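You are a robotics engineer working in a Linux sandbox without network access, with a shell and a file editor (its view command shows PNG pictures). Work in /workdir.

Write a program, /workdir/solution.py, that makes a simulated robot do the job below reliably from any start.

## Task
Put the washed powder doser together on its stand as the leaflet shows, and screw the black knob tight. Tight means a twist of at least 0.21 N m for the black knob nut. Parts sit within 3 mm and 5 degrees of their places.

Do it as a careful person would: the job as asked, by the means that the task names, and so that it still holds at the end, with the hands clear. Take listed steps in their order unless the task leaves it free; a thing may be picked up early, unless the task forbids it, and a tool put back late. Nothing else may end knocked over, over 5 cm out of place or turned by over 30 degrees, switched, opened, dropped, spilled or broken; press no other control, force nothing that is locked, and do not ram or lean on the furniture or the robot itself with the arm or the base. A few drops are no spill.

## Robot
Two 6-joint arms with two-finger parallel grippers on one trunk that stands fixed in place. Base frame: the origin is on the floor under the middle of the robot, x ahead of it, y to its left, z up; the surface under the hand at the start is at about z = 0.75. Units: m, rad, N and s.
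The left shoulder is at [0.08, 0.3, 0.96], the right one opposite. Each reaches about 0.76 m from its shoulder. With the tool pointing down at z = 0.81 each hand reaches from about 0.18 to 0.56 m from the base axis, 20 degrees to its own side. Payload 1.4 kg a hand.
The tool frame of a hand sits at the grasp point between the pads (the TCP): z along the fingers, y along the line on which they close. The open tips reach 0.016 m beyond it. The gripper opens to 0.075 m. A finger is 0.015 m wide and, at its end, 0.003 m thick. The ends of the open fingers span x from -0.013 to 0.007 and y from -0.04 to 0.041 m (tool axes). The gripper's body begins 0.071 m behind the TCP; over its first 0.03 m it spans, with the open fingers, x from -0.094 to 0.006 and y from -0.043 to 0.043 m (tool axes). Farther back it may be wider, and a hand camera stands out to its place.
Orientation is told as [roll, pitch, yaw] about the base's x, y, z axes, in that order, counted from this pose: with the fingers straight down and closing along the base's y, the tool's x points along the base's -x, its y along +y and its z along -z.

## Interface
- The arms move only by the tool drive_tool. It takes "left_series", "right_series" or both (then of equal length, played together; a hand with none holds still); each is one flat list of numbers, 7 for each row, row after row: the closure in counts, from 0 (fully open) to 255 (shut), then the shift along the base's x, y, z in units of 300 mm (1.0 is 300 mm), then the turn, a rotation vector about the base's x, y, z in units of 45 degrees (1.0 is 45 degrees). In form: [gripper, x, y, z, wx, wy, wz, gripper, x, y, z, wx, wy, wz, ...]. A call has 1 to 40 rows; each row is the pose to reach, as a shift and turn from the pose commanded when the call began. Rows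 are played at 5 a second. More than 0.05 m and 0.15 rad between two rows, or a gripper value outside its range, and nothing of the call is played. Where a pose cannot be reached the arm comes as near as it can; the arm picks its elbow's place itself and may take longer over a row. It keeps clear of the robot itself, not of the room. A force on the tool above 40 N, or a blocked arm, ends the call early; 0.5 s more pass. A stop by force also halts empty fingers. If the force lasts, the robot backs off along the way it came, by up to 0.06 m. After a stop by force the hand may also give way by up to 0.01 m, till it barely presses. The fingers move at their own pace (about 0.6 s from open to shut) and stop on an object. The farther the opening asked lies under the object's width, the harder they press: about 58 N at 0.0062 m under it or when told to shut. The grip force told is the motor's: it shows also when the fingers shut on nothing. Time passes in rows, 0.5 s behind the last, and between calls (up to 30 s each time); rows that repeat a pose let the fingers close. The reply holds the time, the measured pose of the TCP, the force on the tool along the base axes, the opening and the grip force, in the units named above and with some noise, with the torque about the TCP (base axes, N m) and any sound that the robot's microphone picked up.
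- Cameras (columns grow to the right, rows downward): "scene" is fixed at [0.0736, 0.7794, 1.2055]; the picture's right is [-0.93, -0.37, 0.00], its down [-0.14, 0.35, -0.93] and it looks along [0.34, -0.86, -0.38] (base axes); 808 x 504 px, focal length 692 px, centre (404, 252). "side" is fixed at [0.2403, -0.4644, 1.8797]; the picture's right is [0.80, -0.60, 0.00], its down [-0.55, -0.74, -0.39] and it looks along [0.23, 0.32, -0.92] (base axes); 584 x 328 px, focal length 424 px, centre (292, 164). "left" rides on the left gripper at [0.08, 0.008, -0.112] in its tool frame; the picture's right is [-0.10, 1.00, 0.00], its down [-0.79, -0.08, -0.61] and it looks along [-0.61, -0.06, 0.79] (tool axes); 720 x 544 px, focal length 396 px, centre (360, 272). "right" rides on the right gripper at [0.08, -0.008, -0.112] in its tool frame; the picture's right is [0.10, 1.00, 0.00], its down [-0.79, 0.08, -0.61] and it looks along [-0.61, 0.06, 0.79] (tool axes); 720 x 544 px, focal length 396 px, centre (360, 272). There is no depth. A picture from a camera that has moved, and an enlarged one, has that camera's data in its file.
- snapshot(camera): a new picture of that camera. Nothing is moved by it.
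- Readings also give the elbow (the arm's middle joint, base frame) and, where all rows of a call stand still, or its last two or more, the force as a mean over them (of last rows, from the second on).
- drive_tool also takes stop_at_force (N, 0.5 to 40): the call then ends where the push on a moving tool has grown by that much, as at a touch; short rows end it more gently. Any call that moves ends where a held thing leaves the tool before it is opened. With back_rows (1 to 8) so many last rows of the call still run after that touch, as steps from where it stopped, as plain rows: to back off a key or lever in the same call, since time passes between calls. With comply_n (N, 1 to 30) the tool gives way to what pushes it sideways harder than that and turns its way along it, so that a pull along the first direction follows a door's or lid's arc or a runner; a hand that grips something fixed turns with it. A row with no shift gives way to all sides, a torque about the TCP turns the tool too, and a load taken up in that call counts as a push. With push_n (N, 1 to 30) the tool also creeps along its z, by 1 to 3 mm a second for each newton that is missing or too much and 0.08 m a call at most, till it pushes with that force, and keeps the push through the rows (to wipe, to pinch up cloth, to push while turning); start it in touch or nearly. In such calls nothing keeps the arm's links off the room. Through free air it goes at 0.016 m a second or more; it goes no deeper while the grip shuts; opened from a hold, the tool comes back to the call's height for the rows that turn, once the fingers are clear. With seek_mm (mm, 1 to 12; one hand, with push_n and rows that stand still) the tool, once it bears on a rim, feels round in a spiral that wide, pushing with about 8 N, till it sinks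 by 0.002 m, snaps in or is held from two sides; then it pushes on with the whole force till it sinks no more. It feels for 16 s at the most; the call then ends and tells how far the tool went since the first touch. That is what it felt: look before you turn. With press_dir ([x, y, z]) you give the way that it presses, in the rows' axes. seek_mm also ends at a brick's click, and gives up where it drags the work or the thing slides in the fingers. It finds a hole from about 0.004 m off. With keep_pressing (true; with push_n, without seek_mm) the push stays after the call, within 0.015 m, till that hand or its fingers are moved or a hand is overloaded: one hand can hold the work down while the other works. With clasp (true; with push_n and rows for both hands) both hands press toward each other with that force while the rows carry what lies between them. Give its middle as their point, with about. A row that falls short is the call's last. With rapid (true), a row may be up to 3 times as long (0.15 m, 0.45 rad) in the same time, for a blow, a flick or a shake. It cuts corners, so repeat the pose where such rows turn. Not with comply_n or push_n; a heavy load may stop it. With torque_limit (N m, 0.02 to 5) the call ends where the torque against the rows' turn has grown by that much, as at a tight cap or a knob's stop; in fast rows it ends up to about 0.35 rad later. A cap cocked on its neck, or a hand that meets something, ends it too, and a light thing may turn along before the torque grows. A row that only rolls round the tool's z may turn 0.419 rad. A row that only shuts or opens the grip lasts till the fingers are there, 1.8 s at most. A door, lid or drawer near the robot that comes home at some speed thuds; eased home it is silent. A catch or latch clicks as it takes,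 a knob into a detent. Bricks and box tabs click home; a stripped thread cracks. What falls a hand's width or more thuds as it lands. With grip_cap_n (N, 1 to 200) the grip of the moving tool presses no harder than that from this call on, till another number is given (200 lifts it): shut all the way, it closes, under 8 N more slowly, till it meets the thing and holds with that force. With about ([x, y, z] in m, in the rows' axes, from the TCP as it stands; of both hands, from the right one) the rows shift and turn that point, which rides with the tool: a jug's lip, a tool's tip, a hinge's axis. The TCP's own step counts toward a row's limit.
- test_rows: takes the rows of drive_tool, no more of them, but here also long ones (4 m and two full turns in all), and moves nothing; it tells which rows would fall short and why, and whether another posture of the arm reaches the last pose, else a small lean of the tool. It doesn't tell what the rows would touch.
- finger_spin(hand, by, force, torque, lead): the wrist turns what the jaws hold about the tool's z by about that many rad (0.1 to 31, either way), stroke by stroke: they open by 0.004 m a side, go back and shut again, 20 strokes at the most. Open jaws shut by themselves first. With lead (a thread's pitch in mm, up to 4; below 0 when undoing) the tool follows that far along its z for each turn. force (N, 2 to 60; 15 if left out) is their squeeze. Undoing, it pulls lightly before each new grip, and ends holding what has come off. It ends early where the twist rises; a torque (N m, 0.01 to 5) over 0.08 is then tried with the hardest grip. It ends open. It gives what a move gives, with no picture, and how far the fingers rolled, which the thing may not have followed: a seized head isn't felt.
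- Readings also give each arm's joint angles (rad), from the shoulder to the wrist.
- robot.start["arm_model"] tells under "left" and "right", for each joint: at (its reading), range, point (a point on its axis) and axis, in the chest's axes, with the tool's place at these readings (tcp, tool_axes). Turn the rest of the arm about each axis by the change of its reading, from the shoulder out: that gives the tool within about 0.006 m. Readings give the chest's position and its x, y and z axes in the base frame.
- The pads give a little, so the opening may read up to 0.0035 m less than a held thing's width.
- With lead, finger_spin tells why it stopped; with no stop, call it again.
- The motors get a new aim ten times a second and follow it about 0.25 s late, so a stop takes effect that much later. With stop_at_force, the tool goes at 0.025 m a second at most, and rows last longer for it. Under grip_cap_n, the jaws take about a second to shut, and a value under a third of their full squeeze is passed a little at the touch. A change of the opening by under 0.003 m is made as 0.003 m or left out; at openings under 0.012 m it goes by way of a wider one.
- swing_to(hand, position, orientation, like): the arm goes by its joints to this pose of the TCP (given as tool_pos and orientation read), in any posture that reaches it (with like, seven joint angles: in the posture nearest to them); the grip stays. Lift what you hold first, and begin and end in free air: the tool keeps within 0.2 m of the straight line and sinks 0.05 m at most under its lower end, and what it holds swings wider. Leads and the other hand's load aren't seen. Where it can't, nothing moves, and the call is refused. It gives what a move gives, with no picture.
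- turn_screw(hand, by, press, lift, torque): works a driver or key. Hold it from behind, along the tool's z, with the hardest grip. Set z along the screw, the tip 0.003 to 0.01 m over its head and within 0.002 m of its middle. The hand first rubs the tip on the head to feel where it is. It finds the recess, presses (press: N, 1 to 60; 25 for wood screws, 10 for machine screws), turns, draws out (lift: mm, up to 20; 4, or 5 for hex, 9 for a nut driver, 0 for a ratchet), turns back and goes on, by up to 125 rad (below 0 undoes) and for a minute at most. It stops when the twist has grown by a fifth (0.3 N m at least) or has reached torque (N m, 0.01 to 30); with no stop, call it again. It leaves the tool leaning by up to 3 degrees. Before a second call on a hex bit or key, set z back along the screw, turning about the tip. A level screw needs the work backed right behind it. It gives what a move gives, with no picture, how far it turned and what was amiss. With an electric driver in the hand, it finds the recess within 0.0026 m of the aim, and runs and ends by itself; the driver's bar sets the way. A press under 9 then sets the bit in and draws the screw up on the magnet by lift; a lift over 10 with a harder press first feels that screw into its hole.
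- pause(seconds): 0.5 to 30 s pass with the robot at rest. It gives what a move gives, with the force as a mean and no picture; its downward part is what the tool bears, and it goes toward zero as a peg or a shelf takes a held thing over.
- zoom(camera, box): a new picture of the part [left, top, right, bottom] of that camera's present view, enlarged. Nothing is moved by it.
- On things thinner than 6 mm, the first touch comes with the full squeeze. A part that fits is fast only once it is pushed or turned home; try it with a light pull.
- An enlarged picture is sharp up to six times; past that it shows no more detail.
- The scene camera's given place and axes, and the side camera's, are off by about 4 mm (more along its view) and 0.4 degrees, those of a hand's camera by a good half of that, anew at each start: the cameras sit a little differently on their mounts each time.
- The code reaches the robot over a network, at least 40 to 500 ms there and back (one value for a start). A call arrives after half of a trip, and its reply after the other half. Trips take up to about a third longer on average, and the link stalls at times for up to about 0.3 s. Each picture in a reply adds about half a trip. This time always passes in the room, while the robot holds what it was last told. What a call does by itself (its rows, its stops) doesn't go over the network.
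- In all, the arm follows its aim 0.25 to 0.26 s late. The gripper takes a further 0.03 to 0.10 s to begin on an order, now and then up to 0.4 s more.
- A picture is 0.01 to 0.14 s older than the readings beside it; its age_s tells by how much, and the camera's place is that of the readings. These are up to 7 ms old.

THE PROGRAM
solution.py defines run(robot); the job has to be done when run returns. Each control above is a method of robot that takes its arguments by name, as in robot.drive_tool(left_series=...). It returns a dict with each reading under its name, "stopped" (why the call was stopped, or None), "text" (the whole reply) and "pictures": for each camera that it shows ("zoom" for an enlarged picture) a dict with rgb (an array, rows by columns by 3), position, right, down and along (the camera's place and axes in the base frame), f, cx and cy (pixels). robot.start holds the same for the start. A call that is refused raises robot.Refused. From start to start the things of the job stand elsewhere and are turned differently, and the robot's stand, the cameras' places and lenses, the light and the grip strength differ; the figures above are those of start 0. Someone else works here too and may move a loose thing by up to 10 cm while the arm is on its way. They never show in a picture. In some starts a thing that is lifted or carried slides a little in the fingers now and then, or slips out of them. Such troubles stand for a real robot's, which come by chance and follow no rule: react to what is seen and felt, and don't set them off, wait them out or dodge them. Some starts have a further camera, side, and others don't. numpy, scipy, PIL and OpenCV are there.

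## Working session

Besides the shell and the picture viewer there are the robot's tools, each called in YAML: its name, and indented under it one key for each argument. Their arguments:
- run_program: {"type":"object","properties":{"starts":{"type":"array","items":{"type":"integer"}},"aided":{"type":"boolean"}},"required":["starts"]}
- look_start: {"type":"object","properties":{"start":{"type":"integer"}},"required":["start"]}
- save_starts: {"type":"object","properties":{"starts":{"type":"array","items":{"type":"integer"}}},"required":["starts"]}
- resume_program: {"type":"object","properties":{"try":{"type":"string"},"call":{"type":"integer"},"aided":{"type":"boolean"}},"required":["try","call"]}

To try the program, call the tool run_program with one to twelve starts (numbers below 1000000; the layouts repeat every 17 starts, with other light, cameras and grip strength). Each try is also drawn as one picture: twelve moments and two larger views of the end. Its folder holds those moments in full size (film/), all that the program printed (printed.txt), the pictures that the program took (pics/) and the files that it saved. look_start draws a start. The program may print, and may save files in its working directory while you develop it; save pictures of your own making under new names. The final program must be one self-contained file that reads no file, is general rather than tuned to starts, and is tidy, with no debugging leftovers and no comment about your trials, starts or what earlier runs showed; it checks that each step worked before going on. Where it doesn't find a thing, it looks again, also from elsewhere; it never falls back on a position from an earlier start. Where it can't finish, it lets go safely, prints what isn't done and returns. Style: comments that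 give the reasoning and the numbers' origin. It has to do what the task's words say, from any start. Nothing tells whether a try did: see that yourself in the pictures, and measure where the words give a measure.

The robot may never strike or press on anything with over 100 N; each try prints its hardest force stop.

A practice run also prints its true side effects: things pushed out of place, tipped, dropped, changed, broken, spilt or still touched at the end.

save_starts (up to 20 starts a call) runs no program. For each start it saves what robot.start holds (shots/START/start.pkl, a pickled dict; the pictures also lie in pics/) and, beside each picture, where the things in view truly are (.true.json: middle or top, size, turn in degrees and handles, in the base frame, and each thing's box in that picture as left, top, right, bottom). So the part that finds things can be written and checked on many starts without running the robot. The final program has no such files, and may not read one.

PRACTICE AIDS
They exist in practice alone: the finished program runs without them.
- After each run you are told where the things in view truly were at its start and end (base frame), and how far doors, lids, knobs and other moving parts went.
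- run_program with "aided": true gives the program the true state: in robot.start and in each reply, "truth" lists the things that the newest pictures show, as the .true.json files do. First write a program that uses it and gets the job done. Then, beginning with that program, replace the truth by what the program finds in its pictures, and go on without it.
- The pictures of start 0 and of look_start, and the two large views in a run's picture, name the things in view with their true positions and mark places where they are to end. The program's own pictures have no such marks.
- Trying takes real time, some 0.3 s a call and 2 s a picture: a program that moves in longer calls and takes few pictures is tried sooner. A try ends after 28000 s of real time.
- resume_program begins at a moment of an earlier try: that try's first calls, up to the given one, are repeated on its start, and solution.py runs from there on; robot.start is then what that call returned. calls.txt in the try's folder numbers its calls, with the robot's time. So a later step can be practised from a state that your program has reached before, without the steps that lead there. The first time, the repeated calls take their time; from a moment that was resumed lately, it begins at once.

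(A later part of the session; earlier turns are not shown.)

View /workdir/runs/002_start1/pics/001_zoom.png

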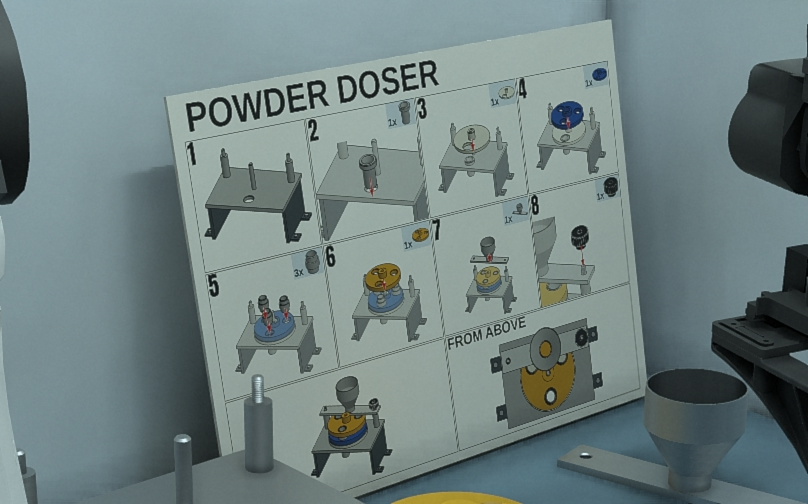

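View /workdir/runs/002_start1/film.png

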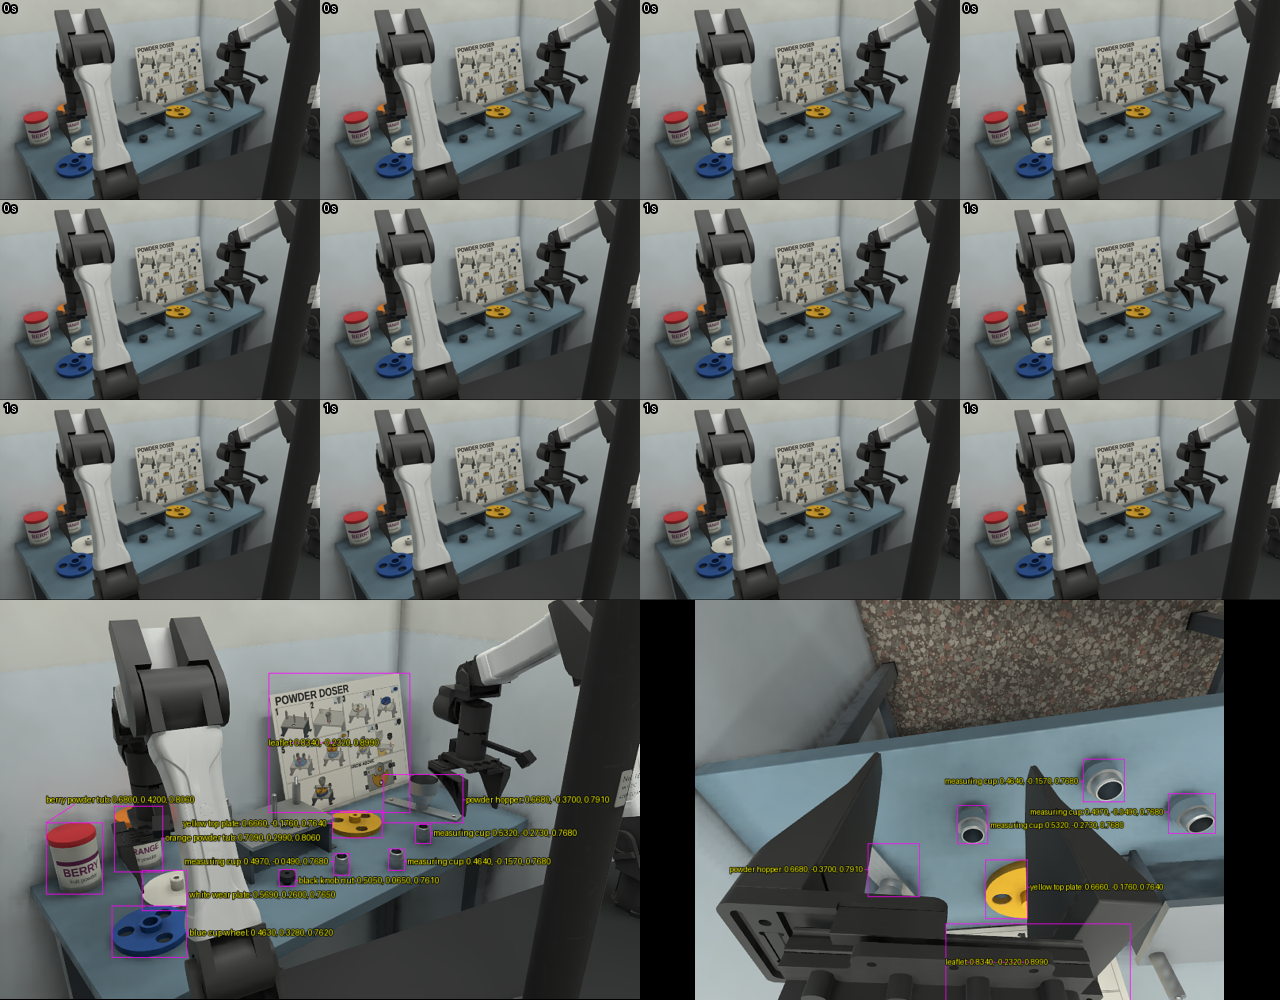

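```bash
cd /workdir; python3 - <<'E'
from PIL import Image
import numpy as np
ims=[np.array(Image.open(f'runs/002_start1/pics/00{i}_zoom.png').convert('RGB')) for i in (2,3,4,5)]
Image.fromarray(np.vstack([np.hstack(ims[:2]),np.hstack(ims[2:])])).save('/tmp/a.png')
E
```

```text
(no output)
```

View /tmp/a.png

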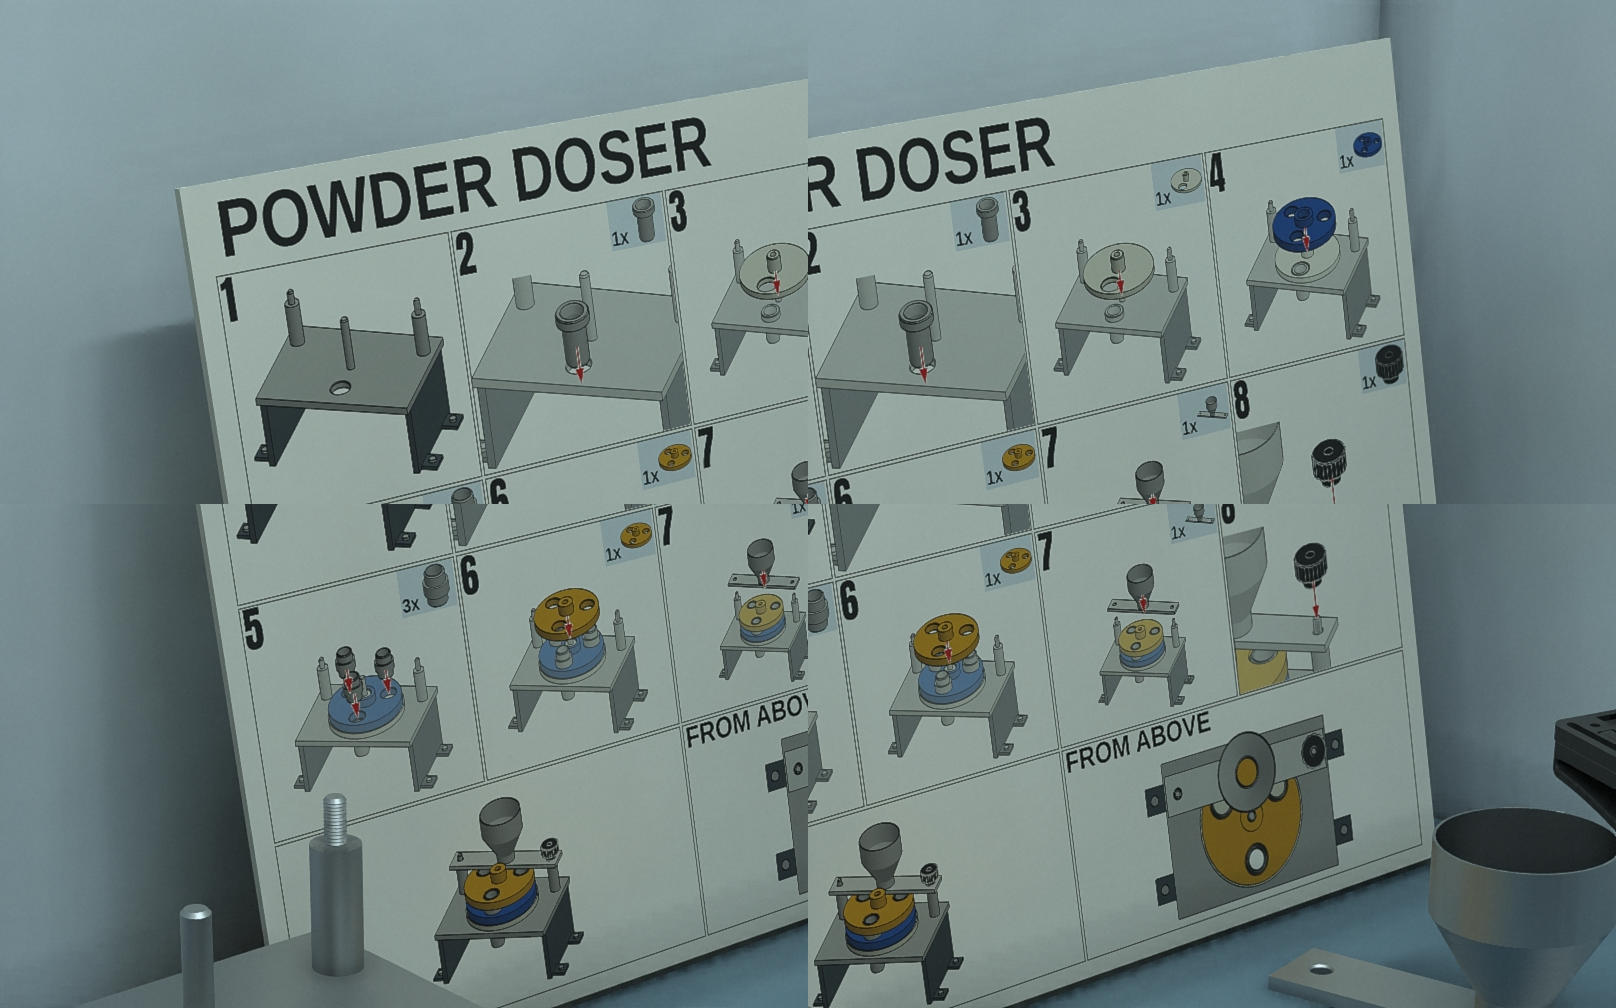

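```bash
cd /workdir; cat > solution.py <<'E'
import numpy as np, pickle
def proj(c,p):
    d=np.array(p)-np.array(c['position']); z=d@np.array(c['along'])
    return c['cx']+c['f']*(d@np.array(c['right']))/z, c['cy']+c['f']*(d@np.array(c['down']))/z, z
def run(robot):
    r=robot.drive_tool(left_series=sum([[0,-0.02*k,0.03*k,0.06*k,0,0,0] for k in range(1,11)],[]),right_series=sum([[0,-0.02*k,-0.0*k,0.06*k,0,0,0] for k in range(1,11)],[]))
    print(r['text'], r['pictures'].keys())
    T={t['name']:t for t in robot.start['truth']} if isinstance(robot.start['truth'],list) else None
    print(robot.start['truth'])
    out={}
    w,y=np.array(T['white wear plate']['centre']),np.array(T['yellow top plate']['centre'])
    T['stand']={'centre':(w+y)/2+[0.02,0,0.075]}
    for cam in ('scene','side'):
      c=robot.start['pictures'][cam]
      for n,t in T.items():
        if 'tub' in n or 'leaf' in n: continue
        if cam=='side' and n not in('stand','powder hopper'): continue
        u,v,z=proj(c,t['centre'])
        h=max(42 if cam=='scene' else 27,(0.13 if n=='stand' else 0.06)*c['f']/z)
        try:
            r=robot.zoom(camera=cam,box=[int(u-h*1.6),int(v-h),int(u+h*1.6),int(v+h)])
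        except robot.Refused as e:
            print(e); continue
        out[cam,n]=r['pictures']['zoom']
    pickle.dump((T,out),open('zooms.pkl','wb'))
E
```

```text
(no output)
```

run_program:
  starts: [2,0]
  aided: true

```text
start 2: the program ran to its end; ended at 5 s after 11 calls; force stops 0; side effects: none; picture: runs/003_start2/film.png
truly, at the start (base frame, m): outlet spout middle [0.39, 0.008, 0.772], turned -117.0 degrees; white wear plate middle [0.596, 0.026, 0.765], turned -67.0 degrees; blue cup wheel middle [0.526, 0.135, 0.762], turned -98.0 degrees; measuring cup middle [0.402, -0.249, 0.768], turned -89.0 degrees; measuring cup middle [0.339, -0.374, 0.768], turned -123.0 degrees; measuring cup middle [0.364, -0.435, 0.768], turned -101.0 degrees; yellow top plate middle [0.493, -0.403, 0.764], turned -122.0 degrees; powder hopper middle [0.386, -0.537, 0.791], turned -23.0 degrees; black knob nut middle [0.389, -0.106, 0.761], turned 67.0 degrees; leaflet middle [0.63, -0.488, 0.899], turned -101.0 degrees; berry powder tub middle [0.764, 0.124, 0.806], turned -105.0 degrees
truly, at the end (base frame, m): outlet spout middle [0.39, 0.008, 0.772], turned -117.0 degrees; white wear plate middle [0.596, 0.026, 0.765], turned -67.0 degrees; blue cup wheel middle [0.526, 0.135, 0.762], turned -98.0 degrees; measuring cup middle [0.402, -0.249, 0.768], turned -89.0 degrees; measuring cup middle [0.339, -0.374, 0.768], turned -123.0 degrees; measuring cup middle [0.364, -0.435, 0.768], turned -101.0 degrees; yellow top plate middle [0.493, -0.403, 0.764], turned -122.0 degrees; powder hopper middle [0.386, -0.537, 0.791], turned -23.0 degrees; black knob nut middle [0.389, -0.106, 0.761], turned 67.0 degrees; leaflet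 middle [0.63, -0.488, 0.899], turned -101.0 degrees
 -0.206]
left_elbow: [0.1523, 0.32, 1.2132]
left hand out of reach, approached as far as the arm can: row 9 (row 9: joint 4 at its end (1 is at the shoulder); short by 0.023 m and 0.0 rad)
right_tool_pos: [0.3519, -0.3039, 1.0221]
right_orientation: [-0.01, 0.005, 0.001]
right_ft_force: [0.4, 0.1, -0.2]
right_wrist_torque: [-0.02, -0.05, 0.02]
right_gripper_width: 0.0749
right_grip_force: 0.1
right_joint angles: [-0.005, 0.267, 0.0, 1.356, 1.525, 1.583, -0.007]
right_elbow: [0.1501, -0.3001, 1.2151]
right hand out of reach, approached as far as the arm can: row 9 (row 9: joint 4 at its end (1 is at the shoulder); short by 0.019 m and 0.0 rad)
left joints allow a turn about the tool's z of: [1.92, -2.443]
right joints allow a turn about the tool's z of: [2.094, -2.094]
chest position: [0.0, 0.0001, 0.9601]
chest axes: [[1.0, 0.0, 0.0], [0.0, 1.0, 0.0], [0.0, 0.0, 1.0]] dict_keys([])
[{'name': 'outlet spout', 'centre': [0.39, 0.008, 0.772], 'size': [0.034, 0.034, 0.044], 'yaw': -117.0, 'tilt': 0, 'foot_top_z': [0.75, 0.794]}, {'name': 'white wear plate', 'centre': [0.596, 0.026, 0.765], 'size': [0.128, 0.128, 0.03], 'yaw': -67.0, 'tilt': 0, 'foot_top_z': [0.75, 0.78]}, {'name': 'blue cup wheel', 'centre': [0.526, 0.135, 0.762], 'size': [0.124, 0.124, 0.023], 'yaw': -98.0, 'tilt': 0, 'foot_top_z': [0.75, 0.773]}, {'name': 'measuring cup', 'centre': [0.402, -0.249, 0.768], 'size': [0.032, 0.032, 0.035], 'yaw': -89.0, 'tilt': 0, 'foot_top_z': [0.75, 0.785]}, {'name': 'measuring cup', 'centre': [0.339, -0.374, 0.768], 'size': [0.032, 0.032, 0.035], 'yaw': -123.0, 'tilt': 0, 'foot_top_z': [0.75, 0.785]}, {'name': 'measuring cup', 'centre': [0.364, -0.435, 0.768], 'size': [0.032, 0.032, 0.035], 'yaw': -101.0, 'tilt': 0, 'foot_top_z':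 [0.75, 0.785]}, {'name': 'yellow top plate', 'centre': [0.493, -0.403, 0.764], 'size': [0.124, 0.124, 0.028], 'yaw': -122.0, 'tilt': 0, 'foot_top_z': [0.75, 0.778]}, {'name': 'powder hopper', 'centre': [0.386, -0.537, 0.791], 'size': [0.2, 0.073, 0.082], 'yaw': -23.0, 'tilt': 0, 'foot_top_z': [0.75, 0.832]}, {'name': 'black knob nut', 'centre': [0.389, -0.106, 0.761], 'size': [0.032, 0.032, 0.022], 'yaw': 67.0, 'tilt': 0, 'foot_top_z': [0.75, 0.772]}, {'name': 'leaflet', 'centre': [0.63, -0.488, 0.899], 'size': [0.42, 0.105, 0.298], 'yaw': -101.0, 'tilt': 0, 'foot_top_z': [0.75, 1.048]}, {'name': 'berry powder tub', 'centre': [0.764, 0.124, 0.806], 'size': [0.084, 0.084, 0.112], 'yaw': -105.0, 'tilt': 0, 'foot_top_z': [0.75, 0.862]}]

start 0: the program ran to its end; ended at 7 s after 11 calls; force stops 0; side effects: none; picture: runs/003_start0/film.png
truly, at the start (base frame, m): outlet spout middle [0.386, 0.071, 0.772], turned -69.0 degrees; white wear plate middle [0.59, 0.178, 0.765], turned -64.0 degrees; blue cup wheel middle [0.456, 0.236, 0.762], turned -83.0 degrees; measuring cup middle [0.44, -0.146, 0.768], turned -95.0 degrees; measuring cup middle [0.41, -0.291, 0.768], turned -80.0 degrees; measuring cup middle [0.423, -0.345, 0.768], turned -77.0 degrees; yellow top plate middle [0.577, -0.307, 0.764], turned -113.0 degrees; powder hopper middle [0.548, -0.474, 0.791], turned -2.0 degrees; black knob nut middle [0.457, 0.0, 0.761], turned 116.0 degrees; leaflet middle [0.73, -0.394, 0.899], turned -91.0 degrees; berry powder tub middle [0.738, 0.276, 0.806], turned -94.0 degrees; orange powder tub middle [0.737, 0.151, 0.806], turned -106.0 degrees
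truly, at the end (base frame, m): outlet spout middle [0.386, 0.071, 0.772], turned -69.0 degrees; white wear plate middle [0.59, 0.178, 0.765], turned -64.0 degrees; blue cup wheel middle [0.456, 0.236, 0.762], turned -83.0 degrees; measuring cup middle [0.44, -0.146, 0.768], turned -95.0 degrees; measuring cup middle [0.41, -0.291, 0.768], turned -80.0 degrees; measuring cup middle [0.423, -0.345, 0.768], turned -77.0 degrees; yellow top plate middle [0.577, -0.307, 0.764], turned -113.0 degrees; powder hopper middle [0.548, -0.474, 0.791], turned -2.0 degrees; black knob nut middle [0.457, 0.0, 0.761], turned 116.0 degrees; leaflet middle [0.73, -0.394, 0.899], turned -91.0 degrees
the shoulder); short by 0.024 m and 0.0 rad)
right_tool_pos: [0.3531, -0.3005, 1.0239]
right_orientation: [-0.014, -0.007, 0.014]
right_ft_force: [-0.5, 0.0, -1.4]
right_wrist_torque: [0.0, -0.09, -0.02]
right_gripper_width: 0.0751
right_grip_force: 0.1
right_joint angles: [0.007, 0.26, 0.0, 1.353, 1.52, 1.585, -0.007]
right_elbow: [0.148, -0.2991, 1.215]
right hand out of reach, approached as far as the arm can: row 9 (row 9: joint 4 at its end (1 is at the shoulder); short by 0.016 m and 0.0 rad)
left joints allow a turn about the tool's z of: [1.92, -2.443]
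right joints allow a turn about the tool's z of: [2.094, -2.094]
chest position: [0.0, 0.0002, 0.9601]
chest axes: [[1.0, 0.0, 0.0001], [0.0, 1.0, 0.0], [-0.0001, 0.0, 1.0]] dict_keys([])
[{'name': 'outlet spout', 'centre': [0.386, 0.071, 0.772], 'size': [0.034, 0.034, 0.044], 'yaw': -69.0, 'tilt': 0, 'foot_top_z': [0.75, 0.794]}, {'name': 'white wear plate', 'centre': [0.59, 0.178, 0.765], 'size': [0.128, 0.128, 0.03], 'yaw': -64.0, 'tilt': 0, 'foot_top_z': [0.75, 0.78]}, {'name': 'blue cup wheel', 'centre': [0.456, 0.236, 0.762], 'size': [0.124, 0.124, 0.023], 'yaw': -83.0, 'tilt': 0, 'foot_top_z': [0.75, 0.773]}, {'name': 'measuring cup', 'centre': [0.44, -0.146, 0.768], 'size': [0.032, 0.032, 0.035], 'yaw': -95.0, 'tilt': 0, 'foot_top_z': [0.75, 0.785]}, {'name': 'measuring cup', 'centre': [0.41, -0.291, 0.768], 'size': [0.032, 0.032, 0.035], 'yaw': -80.0, 'tilt': 0, 'foot_top_z': [0.75, 0.785]}, {'name': 'measuring cup', 'centre': [0.423, -0.345, 0.768], 'size': [0.032, 0.032, 0.035], 'yaw': -77.0, 'tilt': 0, 'foot_top_z': [0.75, 0.785]}, {'name': 'yellow top plate', 'centre': [0.577, -0.307, 0.764], 'size': [0.124, 0.124, 0.028], 'yaw': -113.0, 'tilt': 0, 'foot_top_z': [0.75, 0.778]}, {'name': 'powder hopper', 'centre': [0.548, -0.474, 0.791], 'size': [0.2, 0.073, 0.082], 'yaw': -2.0, 'tilt': 0, 'foot_top_z': [0.75, 0.832]}, {'name': 'black knob nut', 'centre': [0.457, 0.0, 0.761], 'size': [0.032, 0.032, 0.022], 'yaw': 116.0, 'tilt': 0, 'foot_top_z': [0.75, 0.772]}, {'name': 'leaflet', 'centre': [0.73, -0.394, 0.899], 'size': [0.42, 0.105, 0.298], 'yaw': -91.0, 'tilt': 0, 'foot_top_z': [0.75, 1.048]}, {'name': 'berry powder tub', 'centre': [0.738, 0.276, 0.806], 'size': [0.084, 0.084, 0.112], 'yaw': -94.0, 'tilt': 0, 'foot_top_z': [0.75, 0.862]}, {'name': 'orange powder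 tub', 'centre': [0.737, 0.151, 0.806], 'size': [0.084, 0.084, 0.112], 'yaw': -106.0, 'tilt': 0, 'foot_top_z': [0.75, 0.862]}]
```

```bash
cd /workdir; ls runs/003_start2 runs/003_start0; python3 - <<'E'
import pickle, numpy as np
from PIL import Image
import glob
for s in (2,0):
    T,out=pickle.load(open(glob.glob(f'runs/003_start{s}/**/zooms.pkl',recursive=True)[0],'rb'))
    ims=[v['rgb'][:,152:656] if k[1]!='stand' else v['rgb'][:,152:656] for k,v in out.items() if k[0]=='scene']
    print(list(out))
    Image.fromarray(np.vstack([np.hstack(ims[:4]),np.hstack(ims[4:8])])).save(f'/tmp/z{s}.png')
E
```

```text
runs/003_start0:
calls.txt
film
film.png
pics
printed.txt
solution.py
zooms.pkl

runs/003_start2:
calls.txt
film
film.png
pics
printed.txt
solution.py
zooms.pkl
[('scene', 'outlet spout'), ('scene', 'white wear plate'), ('scene', 'blue cup wheel'), ('scene', 'measuring cup'), ('scene', 'yellow top plate'), ('scene', 'powder hopper'), ('scene', 'black knob nut'), ('scene', 'stand'), ('side', 'powder hopper'), ('side', 'stand')]
[('scene', 'outlet spout'), ('scene', 'white wear plate'), ('scene', 'blue cup wheel'), ('scene', 'measuring cup'), ('scene', 'yellow top plate'), ('scene', 'powder hopper'), ('scene', 'black knob nut'), ('scene', 'stand'), ('side', 'powder hopper'), ('side', 'stand')]
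```

View /tmp/z2.png

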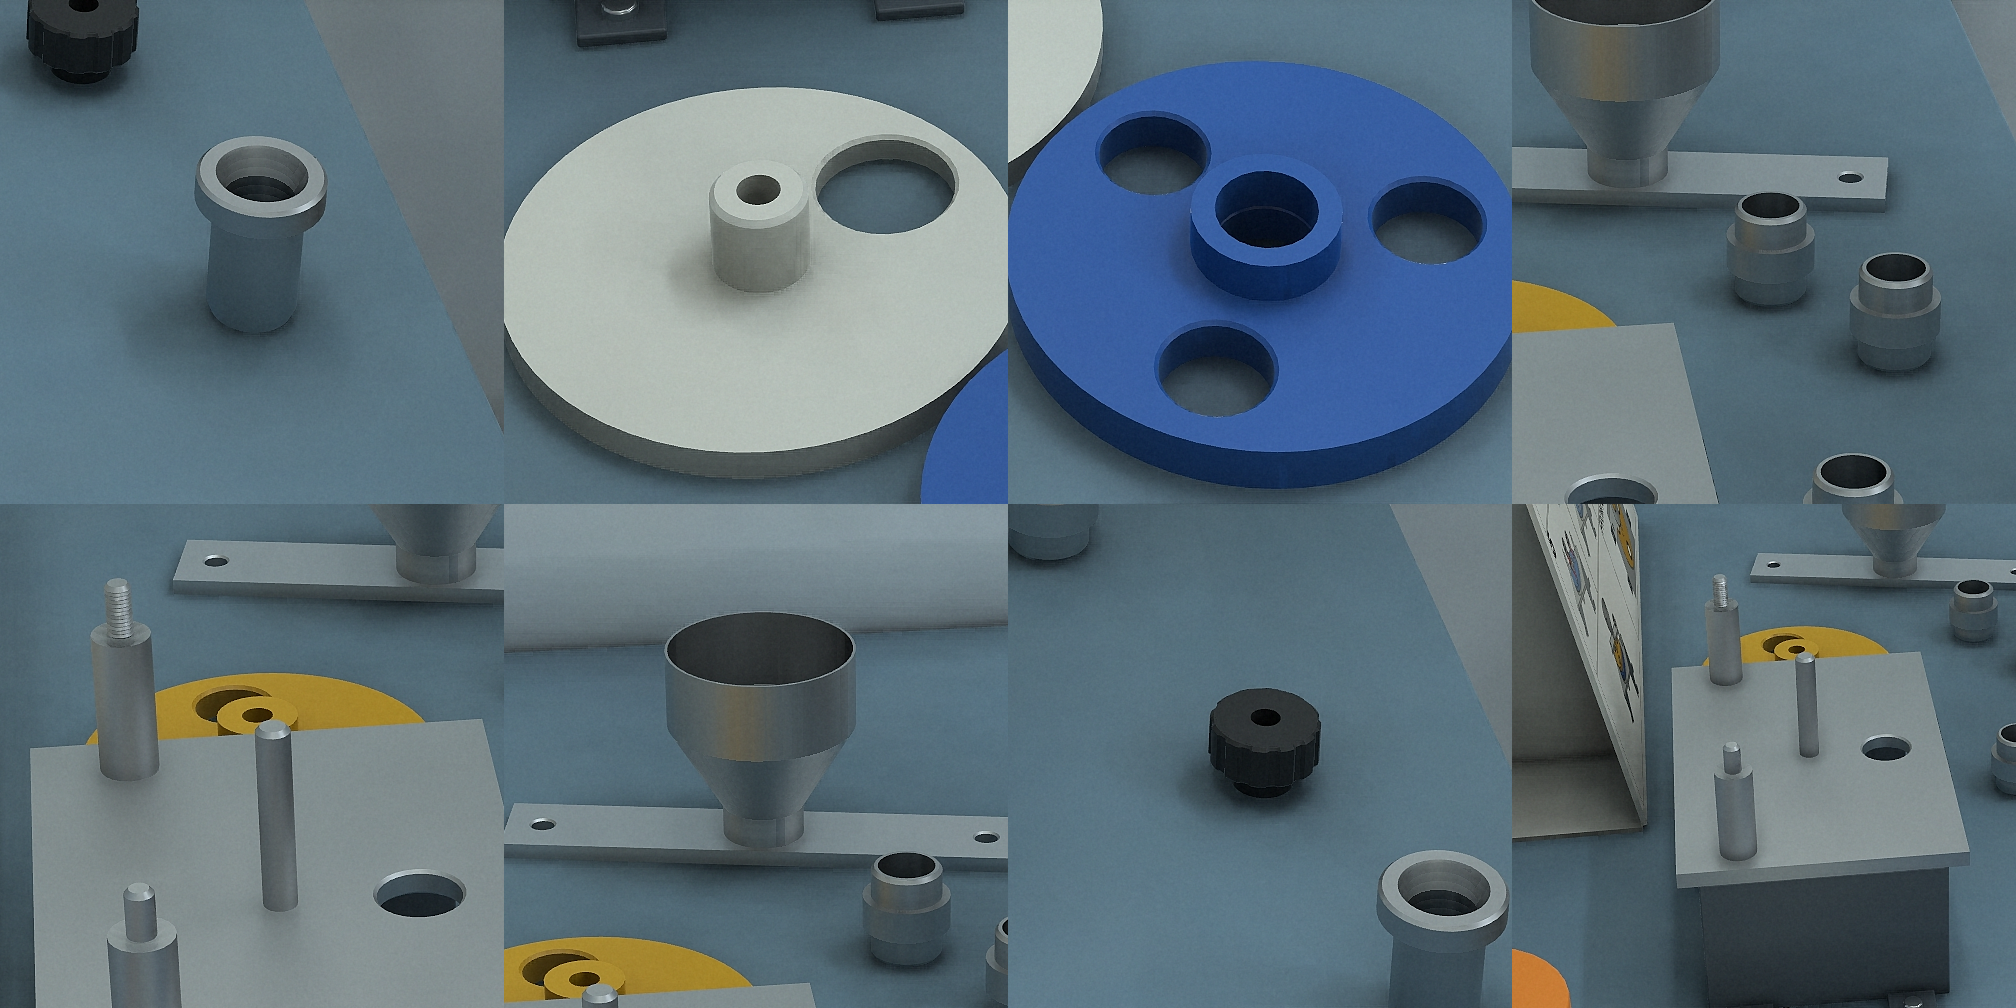

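View /tmp/z0.png

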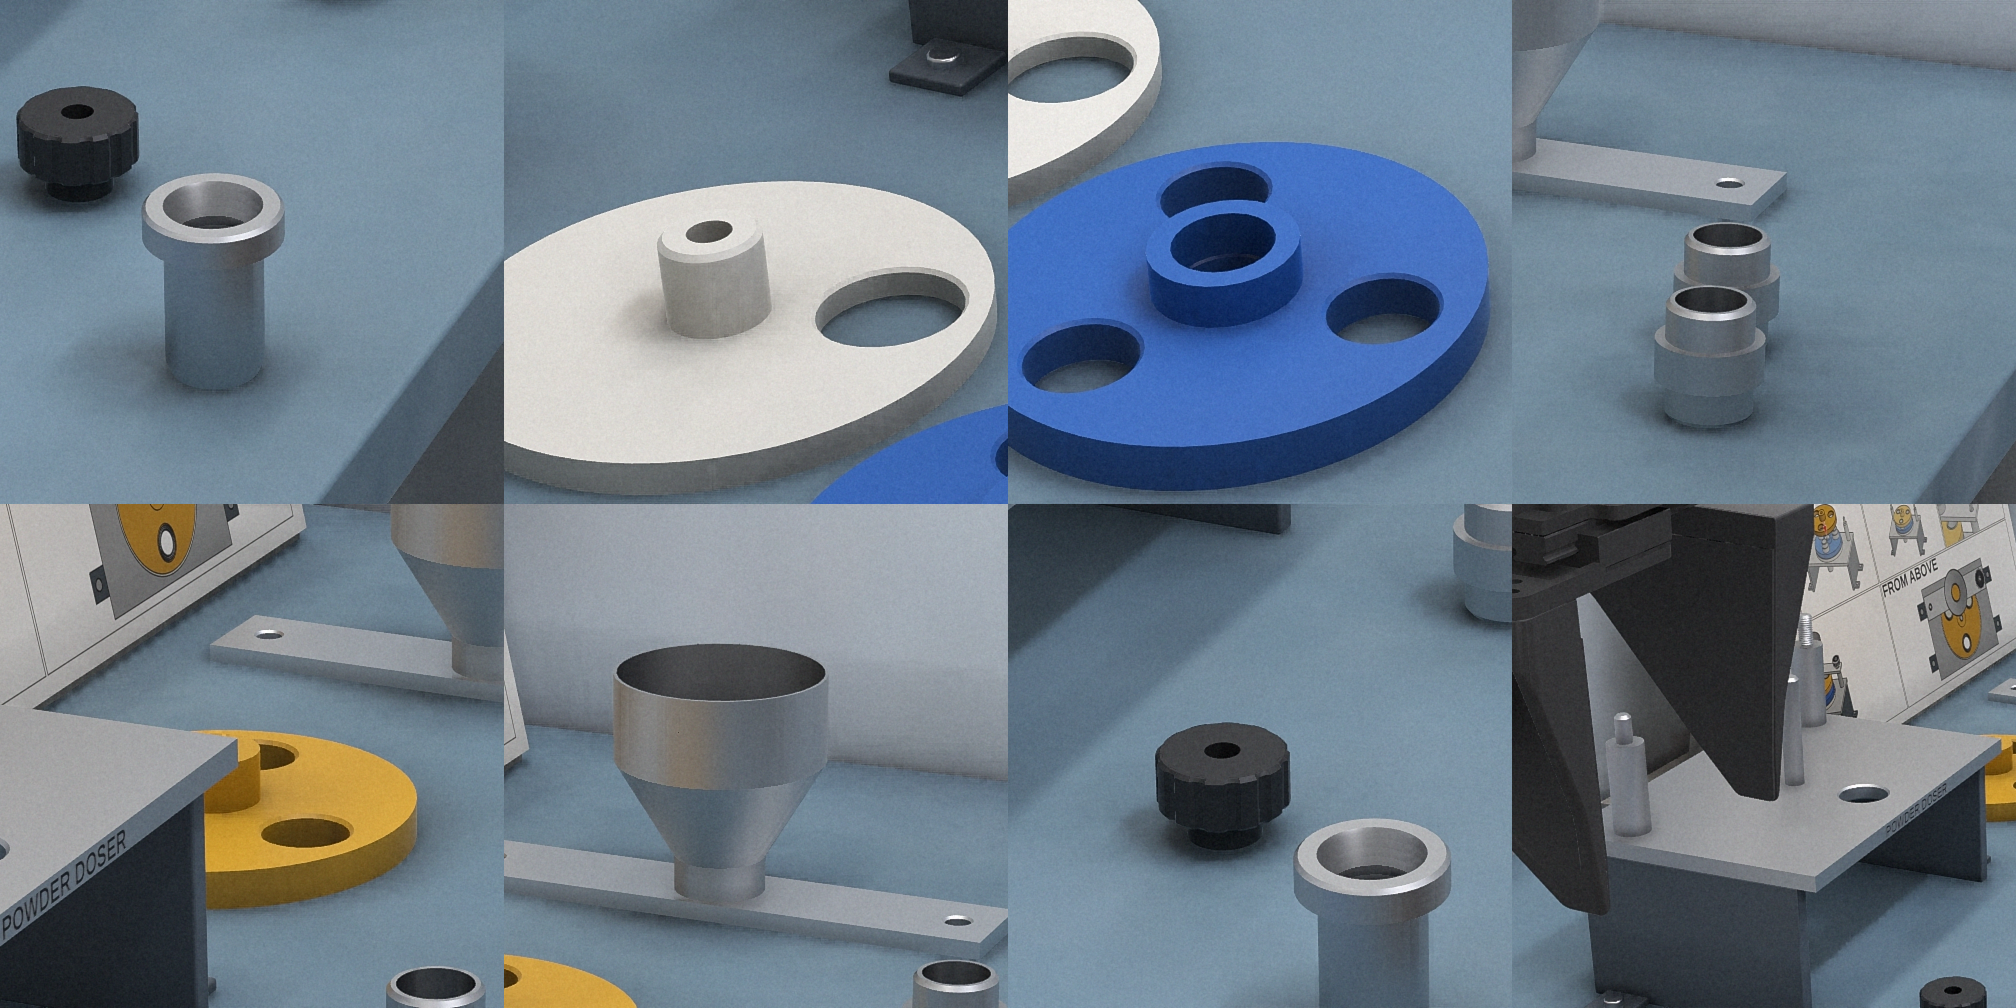

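```bash
mkdir -p /workdir/dev; cd /workdir/dev; cat > kin0.py <<'E'
import numpy as np, pickle
from scipy.spatial.transform import Rotation as Rot
from scipy.optimize import least_squares
S=pickle.load(open('/workdir/shots/0/start.pkl','rb'))
IDX=[0,1,3,4,5,6]
def rv(v): return Rot.from_rotvec(v).as_matrix()
class Arm:
    def __init__(s,start,hand):
        m=start['arm_model'][hand]; c=np.array(start['chest position'])
        s.at=np.array(m['at'])[IDX]; s.rng=np.array(m['range'])[IDX]
        s.pt=np.array(m['point'])[IDX]+c; s.ax=np.array(m['axis'])[IDX]; s.ax/=np.linalg.norm(s.ax,axis=1)[:,None]
        s.p0=np.array(m['tcp'])+c; s.R0=np.array(m['tool_axes']).T
    def fk(s,q):
        R=np.eye(3);t=np.zeros(3)
        for i in range(6):
            Ri=rv(s.ax[i]*(q[i]-s.at[i])); t=t+R@(s.pt[i]-Ri@s.pt[i]); R=R@Ri
        return R@s.p0+t,R@s.R0
    def ik(s,p,R,q0=None):
        def f(q):
            a,B=s.fk(q); return np.r_[a-p,0.2*Rot.from_matrix(B@R.T).as_rotvec()]
        r=least_squares(f,s.at if q0 is None else q0,bounds=(s.rng[:,0],s.rng[:,1]))
        return r.x,np.linalg.norm(r.fun)
DOWN=np.diag([-1.,1,-1])
if __name__=='__main__':
    a=Arm(S,'right')
    print(a.R0)
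    for z in (0.76,0.78,0.84,0.88,0.92,0.96,1.0):
        row=[]
        for tilt in (0,10,20,30,40,50,60,75,90):
            R=rv([0,-np.radians(tilt),0])@DOWN
            lo,hi=0.42,0.85
            for _ in range(9):
                m=(lo+hi)/2
                if a.ik(np.array([0.06+m,-0.3,z]),R)[1]<5e-4: lo=m
                else: hi=m
            row.append(round(lo,3))
        print(z,row)
E
python3 kin0.py; cat > /tmp/t.py <<'E'
import pickle,numpy as np
T,out=pickle.load(open('/workdir/runs/003_start2/zooms.pkl','rb'))
c=out['scene','stand']
print({k:v for k,v in c.items() if k!='rgb'})
def ray(c,u,v): return np.array(c['along'])+np.array(c['right'])*(u-c['cx'])/c['f']+np.array(c['down'])*(v-c['cy'])/c['f']
def hit(c,u,v,z):
    d=ray(c,u,v);p=np.array(c['position']);return p+d*(z-p[2])/d[2]
off=lambda u,v:(u-1512+152,v-504)
for z in (0.81,0.82,0.83,0.84):
  print(z)
  for n,uv in dict(bl=(1676,874),fl=(1970,851),fr=(1920,652),br=(1672,668),hole=(1886,747),sp=(1809,753),pl=(1738,849),pr=(1726,678)).items(): print(n,hit(c,*off(*uv),z).round(4),end=' ')
  print()
E
python3 /tmp/t.py
```

```text
[[-0.9998 -0.0117  0.0172]
 [-0.012   0.9998 -0.0132]
 [-0.0171 -0.0134 -0.9998]]
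0.76 [0.491, 0.533, 0.576, 0.618, 0.657, 0.692, 0.721, 0.748, 0.753]
0.78 [0.489, 0.531, 0.574, 0.617, 0.656, 0.692, 0.722, 0.752, 0.758]
0.84 [0.478, 0.52, 0.563, 0.606, 0.649, 0.688, 0.722, 0.757, 0.771]
0.88 [0.464, 0.508, 0.552, 0.596, 0.64, 0.681, 0.716, 0.757, 0.775]
0.92 [0.442, 0.493, 0.537, 0.582, 0.627, 0.671, 0.709, 0.753, 0.777]
0.96 [0.42, 0.47, 0.518, 0.564, 0.611, 0.657, 0.698, 0.747, 0.775]
1.0 [0.42, 0.436, 0.495, 0.543, 0.591, 0.639, 0.683, 0.737, 0.77]
{'position': array([0.7616, 0.678 , 1.3781]), 'right': array([-0.9425,  0.3342,  0.    ]), 'down': array([ 0.1678,  0.4731, -0.8649]), 'along': array([-0.289 , -0.8152, -0.502 ]), 'f': 2004.0, 'cx': 606.6, 'cy': 210.8, 'age_s': 0.02}
0.81
bl [ 0.6232 -0.1443  0.81  ] fl [ 0.4788 -0.1147  0.81  ] fr [ 0.4358 -0.3242  0.81  ] br [ 0.5796 -0.3542  0.81  ] hole [ 0.4881 -0.2261  0.81  ] sp [ 0.5297 -0.2341  0.81  ] pl [ 0.5889 -0.1556  0.81  ] pr [ 0.5525 -0.3317  0.81  ] 
0.82
bl [ 0.6257 -0.1298  0.82  ] fl [ 0.4837 -0.1007  0.82  ] fr [ 0.4415 -0.3066  0.82  ] br [ 0.5828 -0.336   0.82  ] hole [ 0.4929 -0.2102  0.82  ] sp [ 0.5337 -0.2181  0.82  ] pl [ 0.5919 -0.141   0.82  ] pr [ 0.5562 -0.314   0.82  ] 
0.83
bl [ 0.6281 -0.1154  0.83  ] fl [ 0.4887 -0.0868  0.83  ] fr [ 0.4473 -0.2889  0.83  ] br [ 0.586  -0.3178  0.83  ] hole [ 0.4977 -0.1943  0.83  ] sp [ 0.5378 -0.202   0.83  ] pl [ 0.5949 -0.1263  0.83  ] pr [ 0.5599 -0.2962  0.83  ] 
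0.84
bl [ 0.6305 -0.1009  0.84  ] fl [ 0.4937 -0.0728  0.84  ] fr [ 0.453  -0.2713  0.84  ] br [ 0.5892 -0.2997  0.84  ] hole [ 0.5025 -0.1784  0.84  ] sp [ 0.5419 -0.186   0.84  ] pl [ 0.598  -0.1116  0.84  ] pr [ 0.5635 -0.2784  0.84  ] 
```

```bash
cd /workdir/dev; cat > meas.py <<'E'
"""Offline: fit the parts' dimensions to enlarged pictures."""
import numpy as np, cv2, pickle
from scipy.spatial.transform import Rotation as Rot
from scipy.ndimage import map_coordinates
from PIL import Image
def rv(v): return Rot.from_rotvec(v).as_matrix()
class View:
    def __init__(s,c):
        s.rgb=c['rgb']; s.img=cv2.GaussianBlur(np.sqrt(c['rgb'].astype(np.float32)+4)*16,(0,0),0.8)
        R=np.array([c['right'],c['down'],c['along']],float); u,_,v=np.linalg.svd(R); s.R=u@v
        s.p=np.array(c['position'],float); s.f,s.cx,s.cy=c['f'],c['cx'],c['cy']
    def proj(s,P):
        d=(P-s.p)@s.R.T
        return np.stack([s.cx+s.f*d[...,0]/d[...,2]-.5,s.cy+s.f*d[...,1]/d[...,2]-.5],-1)
# shape: list of ('out',x,y,[(z,r)..]) / ('in',x,y,[(z,r)..]) / ('box',lo,hi); mm
def samples(shape,eye,n=72):
    P=[];T=[];a=np.arange(n)*2*np.pi/n+.01;c,s_=np.cos(a),np.sin(a)
    for f in shape:
        if f[0]=='box':
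            lo,hi=np.array(f[1],float),np.array(f[2],float)
            for k in range(3):
                i,j=(k+1)%3,(k+2)%3
                m=40 if k<2 else 6
                for u in (lo[i],hi[i]):
                    for v in (lo[j],hi[j]):
                        p=np.zeros((m,3));p[:,i]=u;p[:,j]=v;p[:,k]=lo[k]+(hi[k]-lo[k])*(np.arange(m)+.5)/m
                        P.append(p);T.append(np.tile(np.eye(3)[k],(m,1)))
            continue
        _,x,y,pr=f
        for z,r in pr:
            P.append(np.c_[x+r*c,y+r*s_,np.full(n,z)]);T.append(np.c_[-s_,c,0*c])
        if f[0]=='out':
            d=np.hypot(eye[0]-x,eye[1]-y);az=np.arctan2(eye[1]-y,eye[0]-x)
            for (z0,r0),(z1,r1) in zip(pr,pr[1:]):
                if z1-z0<3.2: continue
                k=(r1-r0)/(z1-z0); w=np.arccos(np.clip((r0+k*(eye[2]-z0))/d,-1,1))
                for sg in(-1,1):
                    t=(np.arange(14)+.5)/14;r=r0+(r1-r0)*t;b=az+sg*w
                    P.append(np.c_[x+r*np.cos(b),y+r*np.sin(b),z0+(z1-z0)*t]);v=np.array([k*np.cos(b),k*np.sin(b),1]);T.append(np.tile(v/np.linalg.norm(v),(14,1)))
    return np.vstack(P),np.vstack(T)
def inside(shape,Q,m=.12):
    ins=np.zeros(Q.shape[:-1],bool)
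    for f in shape:
        if f[0]=='box': ins|=np.all((Q>np.array(f[1])+m)&(Q<np.array(f[2])-m),-1)
        elif f[0]=='out':
            z,r=np.array(f[3]).T; ins|=(Q[...,2]>z[0]+m)&(Q[...,2]<z[-1]-m)&(np.hypot(Q[...,0]-f[1],Q[...,1]-f[2])<np.minimum(np.interp(Q[...,2]-m,z,r),np.interp(Q[...,2]+m,z,r))-m)
    for f in shape:
        if f[0]=='in':
            z,r=np.array(f[3]).T; ins&=~((Q[...,2]>z[0]-m)&(Q[...,2]<z[-1]+m)&(np.hypot(Q[...,0]-f[1],Q[...,1]-f[2])<np.interp(Q[...,2],z,r)+m))
    return ins
STEP=np.r_[.3,.6,np.arange(1,20,.5),np.arange(20,160,1.5)]
def visible(shape,P,eye):
    d=eye-P;d/=np.linalg.norm(d,axis=1)[:,None]
    return ~inside(shape,P[:,None]+d[:,None]*STEP[:,None]).any(1)
def edges(v,uv,nrm,reach):
    s=np.arange(-reach-1,reach+1.01,.5);tan=np.c_[-nrm[:,1],nrm[:,0]]
    prof=0
    for t in(-2,-1,0,1,2):
        q=(uv[:,None]+nrm[:,None]*s[:,None]+t*tan[:,None]).astype(np.float32)
        prof=prof+cv2.remap(v.img,q[...,0],q[...,1],cv2.INTER_LINEAR,borderMode=cv2.BORDER_REPLICATE)/5
    g=np.linalg.norm(prof[:,2:]-prof[:,:-2],axis=2);s=s[1:-1]
    pk=(g[:,1:-1]>g[:,:-2])&(g[:,1:-1]>=g[:,2:])&(g[:,1:-1]>3)
    sc=pk*np.minimum(g[:,1:-1],12)*np.exp(-.5*(s[1:-1]/(reach*.6))**2)
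    k=sc.argmax(1)+1;i=np.arange(len(k));a,b,c=g[i,k-1],g[i,k],g[i,k+1]
    return s[k]+.25*(a-c)/np.minimum(a-2*b+c,-1e-6),sc.max(1)>0
def fit(fn,par,free,obs,reaches=(14,10,7,5,4,3,3,2,2,2),freepose=(0,1,2,3,4,5),draw=None,rigid=3,psig=.01):
    """obs: list of [view,R,t(m)] (pose of the part, changed in place)."""
    par=dict(par)
    for it,reach in enumerate(reaches):
        fr=free if it>=rigid else []
        J=[];r=[];N=len(fr)+6*len(obs);dr=[]
        for oi,o in enumerate(obs):
            v,R,t=o;eye=R.T@(v.p-t)*1000;sh=fn(par);P,T=samples(sh,eye)
            pj=lambda P,R=R,t=t:v.proj(P@R.T/1000+t)
            uv=pj(P);tn=pj(P+.1*T)-uv;tn/=np.linalg.norm(tn,axis=1)[:,None];n=np.c_[tn[:,1],-tn[:,0]]
            h,w=v.img.shape[:2];ok=visible(sh,P,eye)&(uv[:,0]>4)&(uv[:,1]>4)&(uv[:,0]<w-5)&(uv[:,1]<h-5)
            d,f=edges(v,uv,n,reach);dr.append((uv[ok],f[ok]&(abs(d[ok])<1)));ok&=f
            Jo=np.zeros((ok.sum(),N))
            for k,name in enumerate(fr):
                P2=samples(fn({**par,name:par[name]+.01}),eye)[0]
                Jo[:,k]=((pj(P2)-uv)*n).sum(1)[ok]/.01
            for k in freepose:
                e=np.zeros(6);e[k]=1e-5
                Jo[:,len(fr)+6*oi+k]=((pj(P,rv(e[3:])@R,t+e[:3])-uv)*n).sum(1)[ok]/1e-5
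            J.append(Jo);r.append(d[ok])
        J=np.vstack(J);r=np.concatenate(r);x=np.zeros(N)
        reg=np.r_[np.full(len(fr),1.),np.tile([1/psig]*3+[1/.02]*3,len(obs))]**2
        for _ in range(8):
            w=1/(1+((r-J@x)/(reach*.25))**2)**2
            H=J.T@(J*w[:,None])+np.diag(reg);x=np.linalg.solve(H,J.T@(w*r))
        for k,name in enumerate(fr): par[name]+=x[k]
        for oi,o in enumerate(obs):
            e=x[len(fr)+6*oi:][:6];o[1]=rv(e[3:])@o[1];o[2]=o[2]+e[:3]
    sd=np.sqrt(np.diag(np.linalg.inv(H)))*.5
    print(' '.join(f'{n}={par[n]:.2f}({sd[k]:.2f})' for k,n in enumerate(fr)),'| med',np.median(abs(r)).round(2))
    ims=[]
    for o,(uv,g) in zip(obs,dr):
        im=o[0].rgb.copy()
        for (u,w_),gg in zip(uv,g): cv2.circle(im,(int(u*16),int(w_*16)),14,(0,255,0) if gg else (255,0,0),-1,cv2.LINE_AA,4)
        ims.append(im)
    return par,ims
def coarse(fn,par,o,rad=40):
    v,R,t=o;eye=R.T@(v.p-t)*1000;sh=fn(par);P,T=samples(sh,eye);ok=visible(sh,P,eye);P,T=P[ok],T[ok]
    uv=v.proj(P@R.T/1000+t);tn=v.proj((P+.1*T)@R.T/1000+t)-uv;tn/=np.linalg.norm(tn,axis=1)[:,None]
    g=cv2.GaussianBlur(v.img,(0,0),2).mean(2);gx=cv2.Sobel(g,cv2.CV_32F,1,0)/8;gy=cv2.Sobel(g,cv2.CV_32F,0,1)/8
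    h,w=g.shape;best=(-1,0,0)
    for du in range(-rad,rad+1,2):
        for dv in range(-rad,rad+1,2):
            u=np.clip((uv[:,0]+du).round().astype(int),0,w-1);w_=np.clip((uv[:,1]+dv).round().astype(int),0,h-1)
            a=gx[w_,u]*tn[:,1]-gy[w_,u]*tn[:,0];m=np.hypot(gx[w_,u],gy[w_,u])
            best=max(best,((a*a/(m*m+1)).mean(),du,dv))
    z=(t-v.p)@v.R[2];o[2]=t+(v.R[0]*best[1]+v.R[1]*best[2])*z/v.f
def rz(deg): return rv([0,0,np.radians(deg)])
def ring(R,pr,n=3): return [('in',R*np.sin(2*np.pi*k/3),-R*np.cos(2*np.pi*k/3),pr) for k in range(n)]
def white(p): return [('out',0,0,[(0,p['R']),(p['t'],p['R']),(p['t']+1e-3,p['hr']),(p['H']-p['c'],p['hr']),(p['H'],p['hr']-p['c'])]),('in',0,0,[(0,p['b']),(p['H'],p['b'])])]+ring(p['e'],[(0,p['h']),(p['t']-p['hc'],p['h']),(p['t'],p['h']+p['hc'])],1)
def wheel(p): return [('out',0,0,[(0,p['R']),(p['t'],p['R']),(p['t']+1e-3,p['hr']),(p['H'],p['hr'])]),('in',0,0,[(0,p['b']),(p['H'],p['b'])])]+ring(p['e'],[(0,p['h']),(p['t']-p['hc'],p['h']),(p['t'],p['h']+p['hc'])])
def spout(p): return [('out',0,0,[(0,p['r']-p['c0']),(p['c0'],p['r']),(p['z'],p['r']),(p['z']+1e-3,p['R']),(p['H']-p['c'],p['R']),(p['H'],p['R']-p['c'])]),('in',0,0,[(0,p['b0']),(p['zb'],p['b0']),(p['H'],p['b'])])]
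def cup(p): return [('out',0,0,[(0,p['r']-p['c']),(p['c'],p['r']),(p['z0'],p['r']),(p['z0']+1e-3,p['R']),(p['z1'],p['R']),(p['z1']+1e-3,p['r1']),(p['H']-p['c'],p['r1']),(p['H'],p['r1']-p['c'])]),('in',0,0,[(0,p['b']),(p['H'],p['b'])])]
def knob(p): return [('out',0,0,[(0,p['r']),(p['z'],p['r']),(p['z']+1e-3,p['R']),(p['H']-p['c'],p['R']),(p['H'],p['R']-p['c'])]),('in',0,0,[(0,p['b']),(p['H'],p['b'])])]
def hopper(p): return [('box',(-p['L'],-p['W'],0),(p['L'],p['W'],p['t'])),('out',p['fx'],p['fy'],[(p['t'],p['r']),(p['z0'],p['r']),(p['z1'],p['R']),(p['H'],p['R'])]),
   ('in',p['fx'],p['fy'],[(p['z0'],p['r']-1),(p['z1'],p['Ri']),(p['H'],p['Ri'])]),('in',p['e1'],p['y1'],[(0,p['h1']),(p['t']-p['c'],p['h1']),(p['t'],p['h1']+p['c'])]),('in',-p['e2'],p['y2'],[(0,p['h2']),(p['t']-p['c'],p['h2']),(p['t'],p['h2']+p['c'])])]
def stand(p):
    post=lambda x,top,r:('out',x,p['py'],[(0,p['pr']),(p['ph'],p['pr']),(p['ph']+1e-3,r),(top-p['c'],r),(top,r-p['c'])])
    return [('box',(-p['L'],-p['F'],-p['t']),(p['L'],p['B'],0)),('out',0,0,[(0,p['sr']),(p['sh']-p['sc'],p['sr']),(p['sh'],p['sr']-p['sc'])]),post(-p['px'],p['lh'],p['lr']),post(p['px'],p['rh'],p['rr']),
      ('in',0,-p['e'],[(-p['t'],p['h']),(-p['hc'],p['h']),(0,p['h']+p['hc'])]),
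      ('box',(-p['lo'],-p['lf'],-p['H']),(-p['li'],p['lb'],-p['t'])),('box',(p['li'],-p['lf'],-p['H']),(p['lo'],p['lb'],-p['t']))]
E
cd /workdir; cat > solution.py <<'E'
import numpy as np, pickle
def proj(c,p):
    d=np.array(p)-np.array(c['position']); z=d@np.array(c['along'])
    return c['cx']+c['f']*(d@np.array(c['right']))/z, c['cy']+c['f']*(d@np.array(c['down']))/z, z
def run(robot):
    r=robot.drive_tool(left_series=sum([[0,-0.03*k,0.04*k,0.06*k,0,-0.06*k,0] for k in range(1,16)],[]),right_series=sum([[0,-0.0*k,-0.0*k,0.06*k,0,-0.06*k,0] for k in range(1,16)],[]))
    T={t['name']:t for t in robot.start['truth']}
    out={}
    l=T['leaflet']; a=np.radians(l['yaw']+101); c,s=np.cos(a),np.sin(a)
    T['stand']={'centre':np.array([l['centre'][0]-0.095*c-0.278*s,l['centre'][1]-0.095*s+0.278*c,0.825]),'yaw':l['yaw']}
    for cam in ('scene','side'):
      c=robot.start['pictures'][cam]
      for n,t in T.items():
        if 'tub' in n or 'leaf' in n: continue
        if cam=='side' and n not in('stand','powder hopper','yellow top plate'): continue
        u,v,z=proj(c,t['centre'])
        h=max(42 if cam=='scene' else 27,(0.12 if n=='stand' else 0.07)*c['f']/z)
        try:
            r=robot.zoom(camera=cam,box=[int(u-h*1.6),int(v-h),int(u+h*1.6),int(v+h)])
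        except robot.Refused as e:
            continue
        out[cam,n]=r['pictures']['zoom']
    pickle.dump((T,out),open('zooms.pkl','wb'))
E
```

```text
(no output)
```

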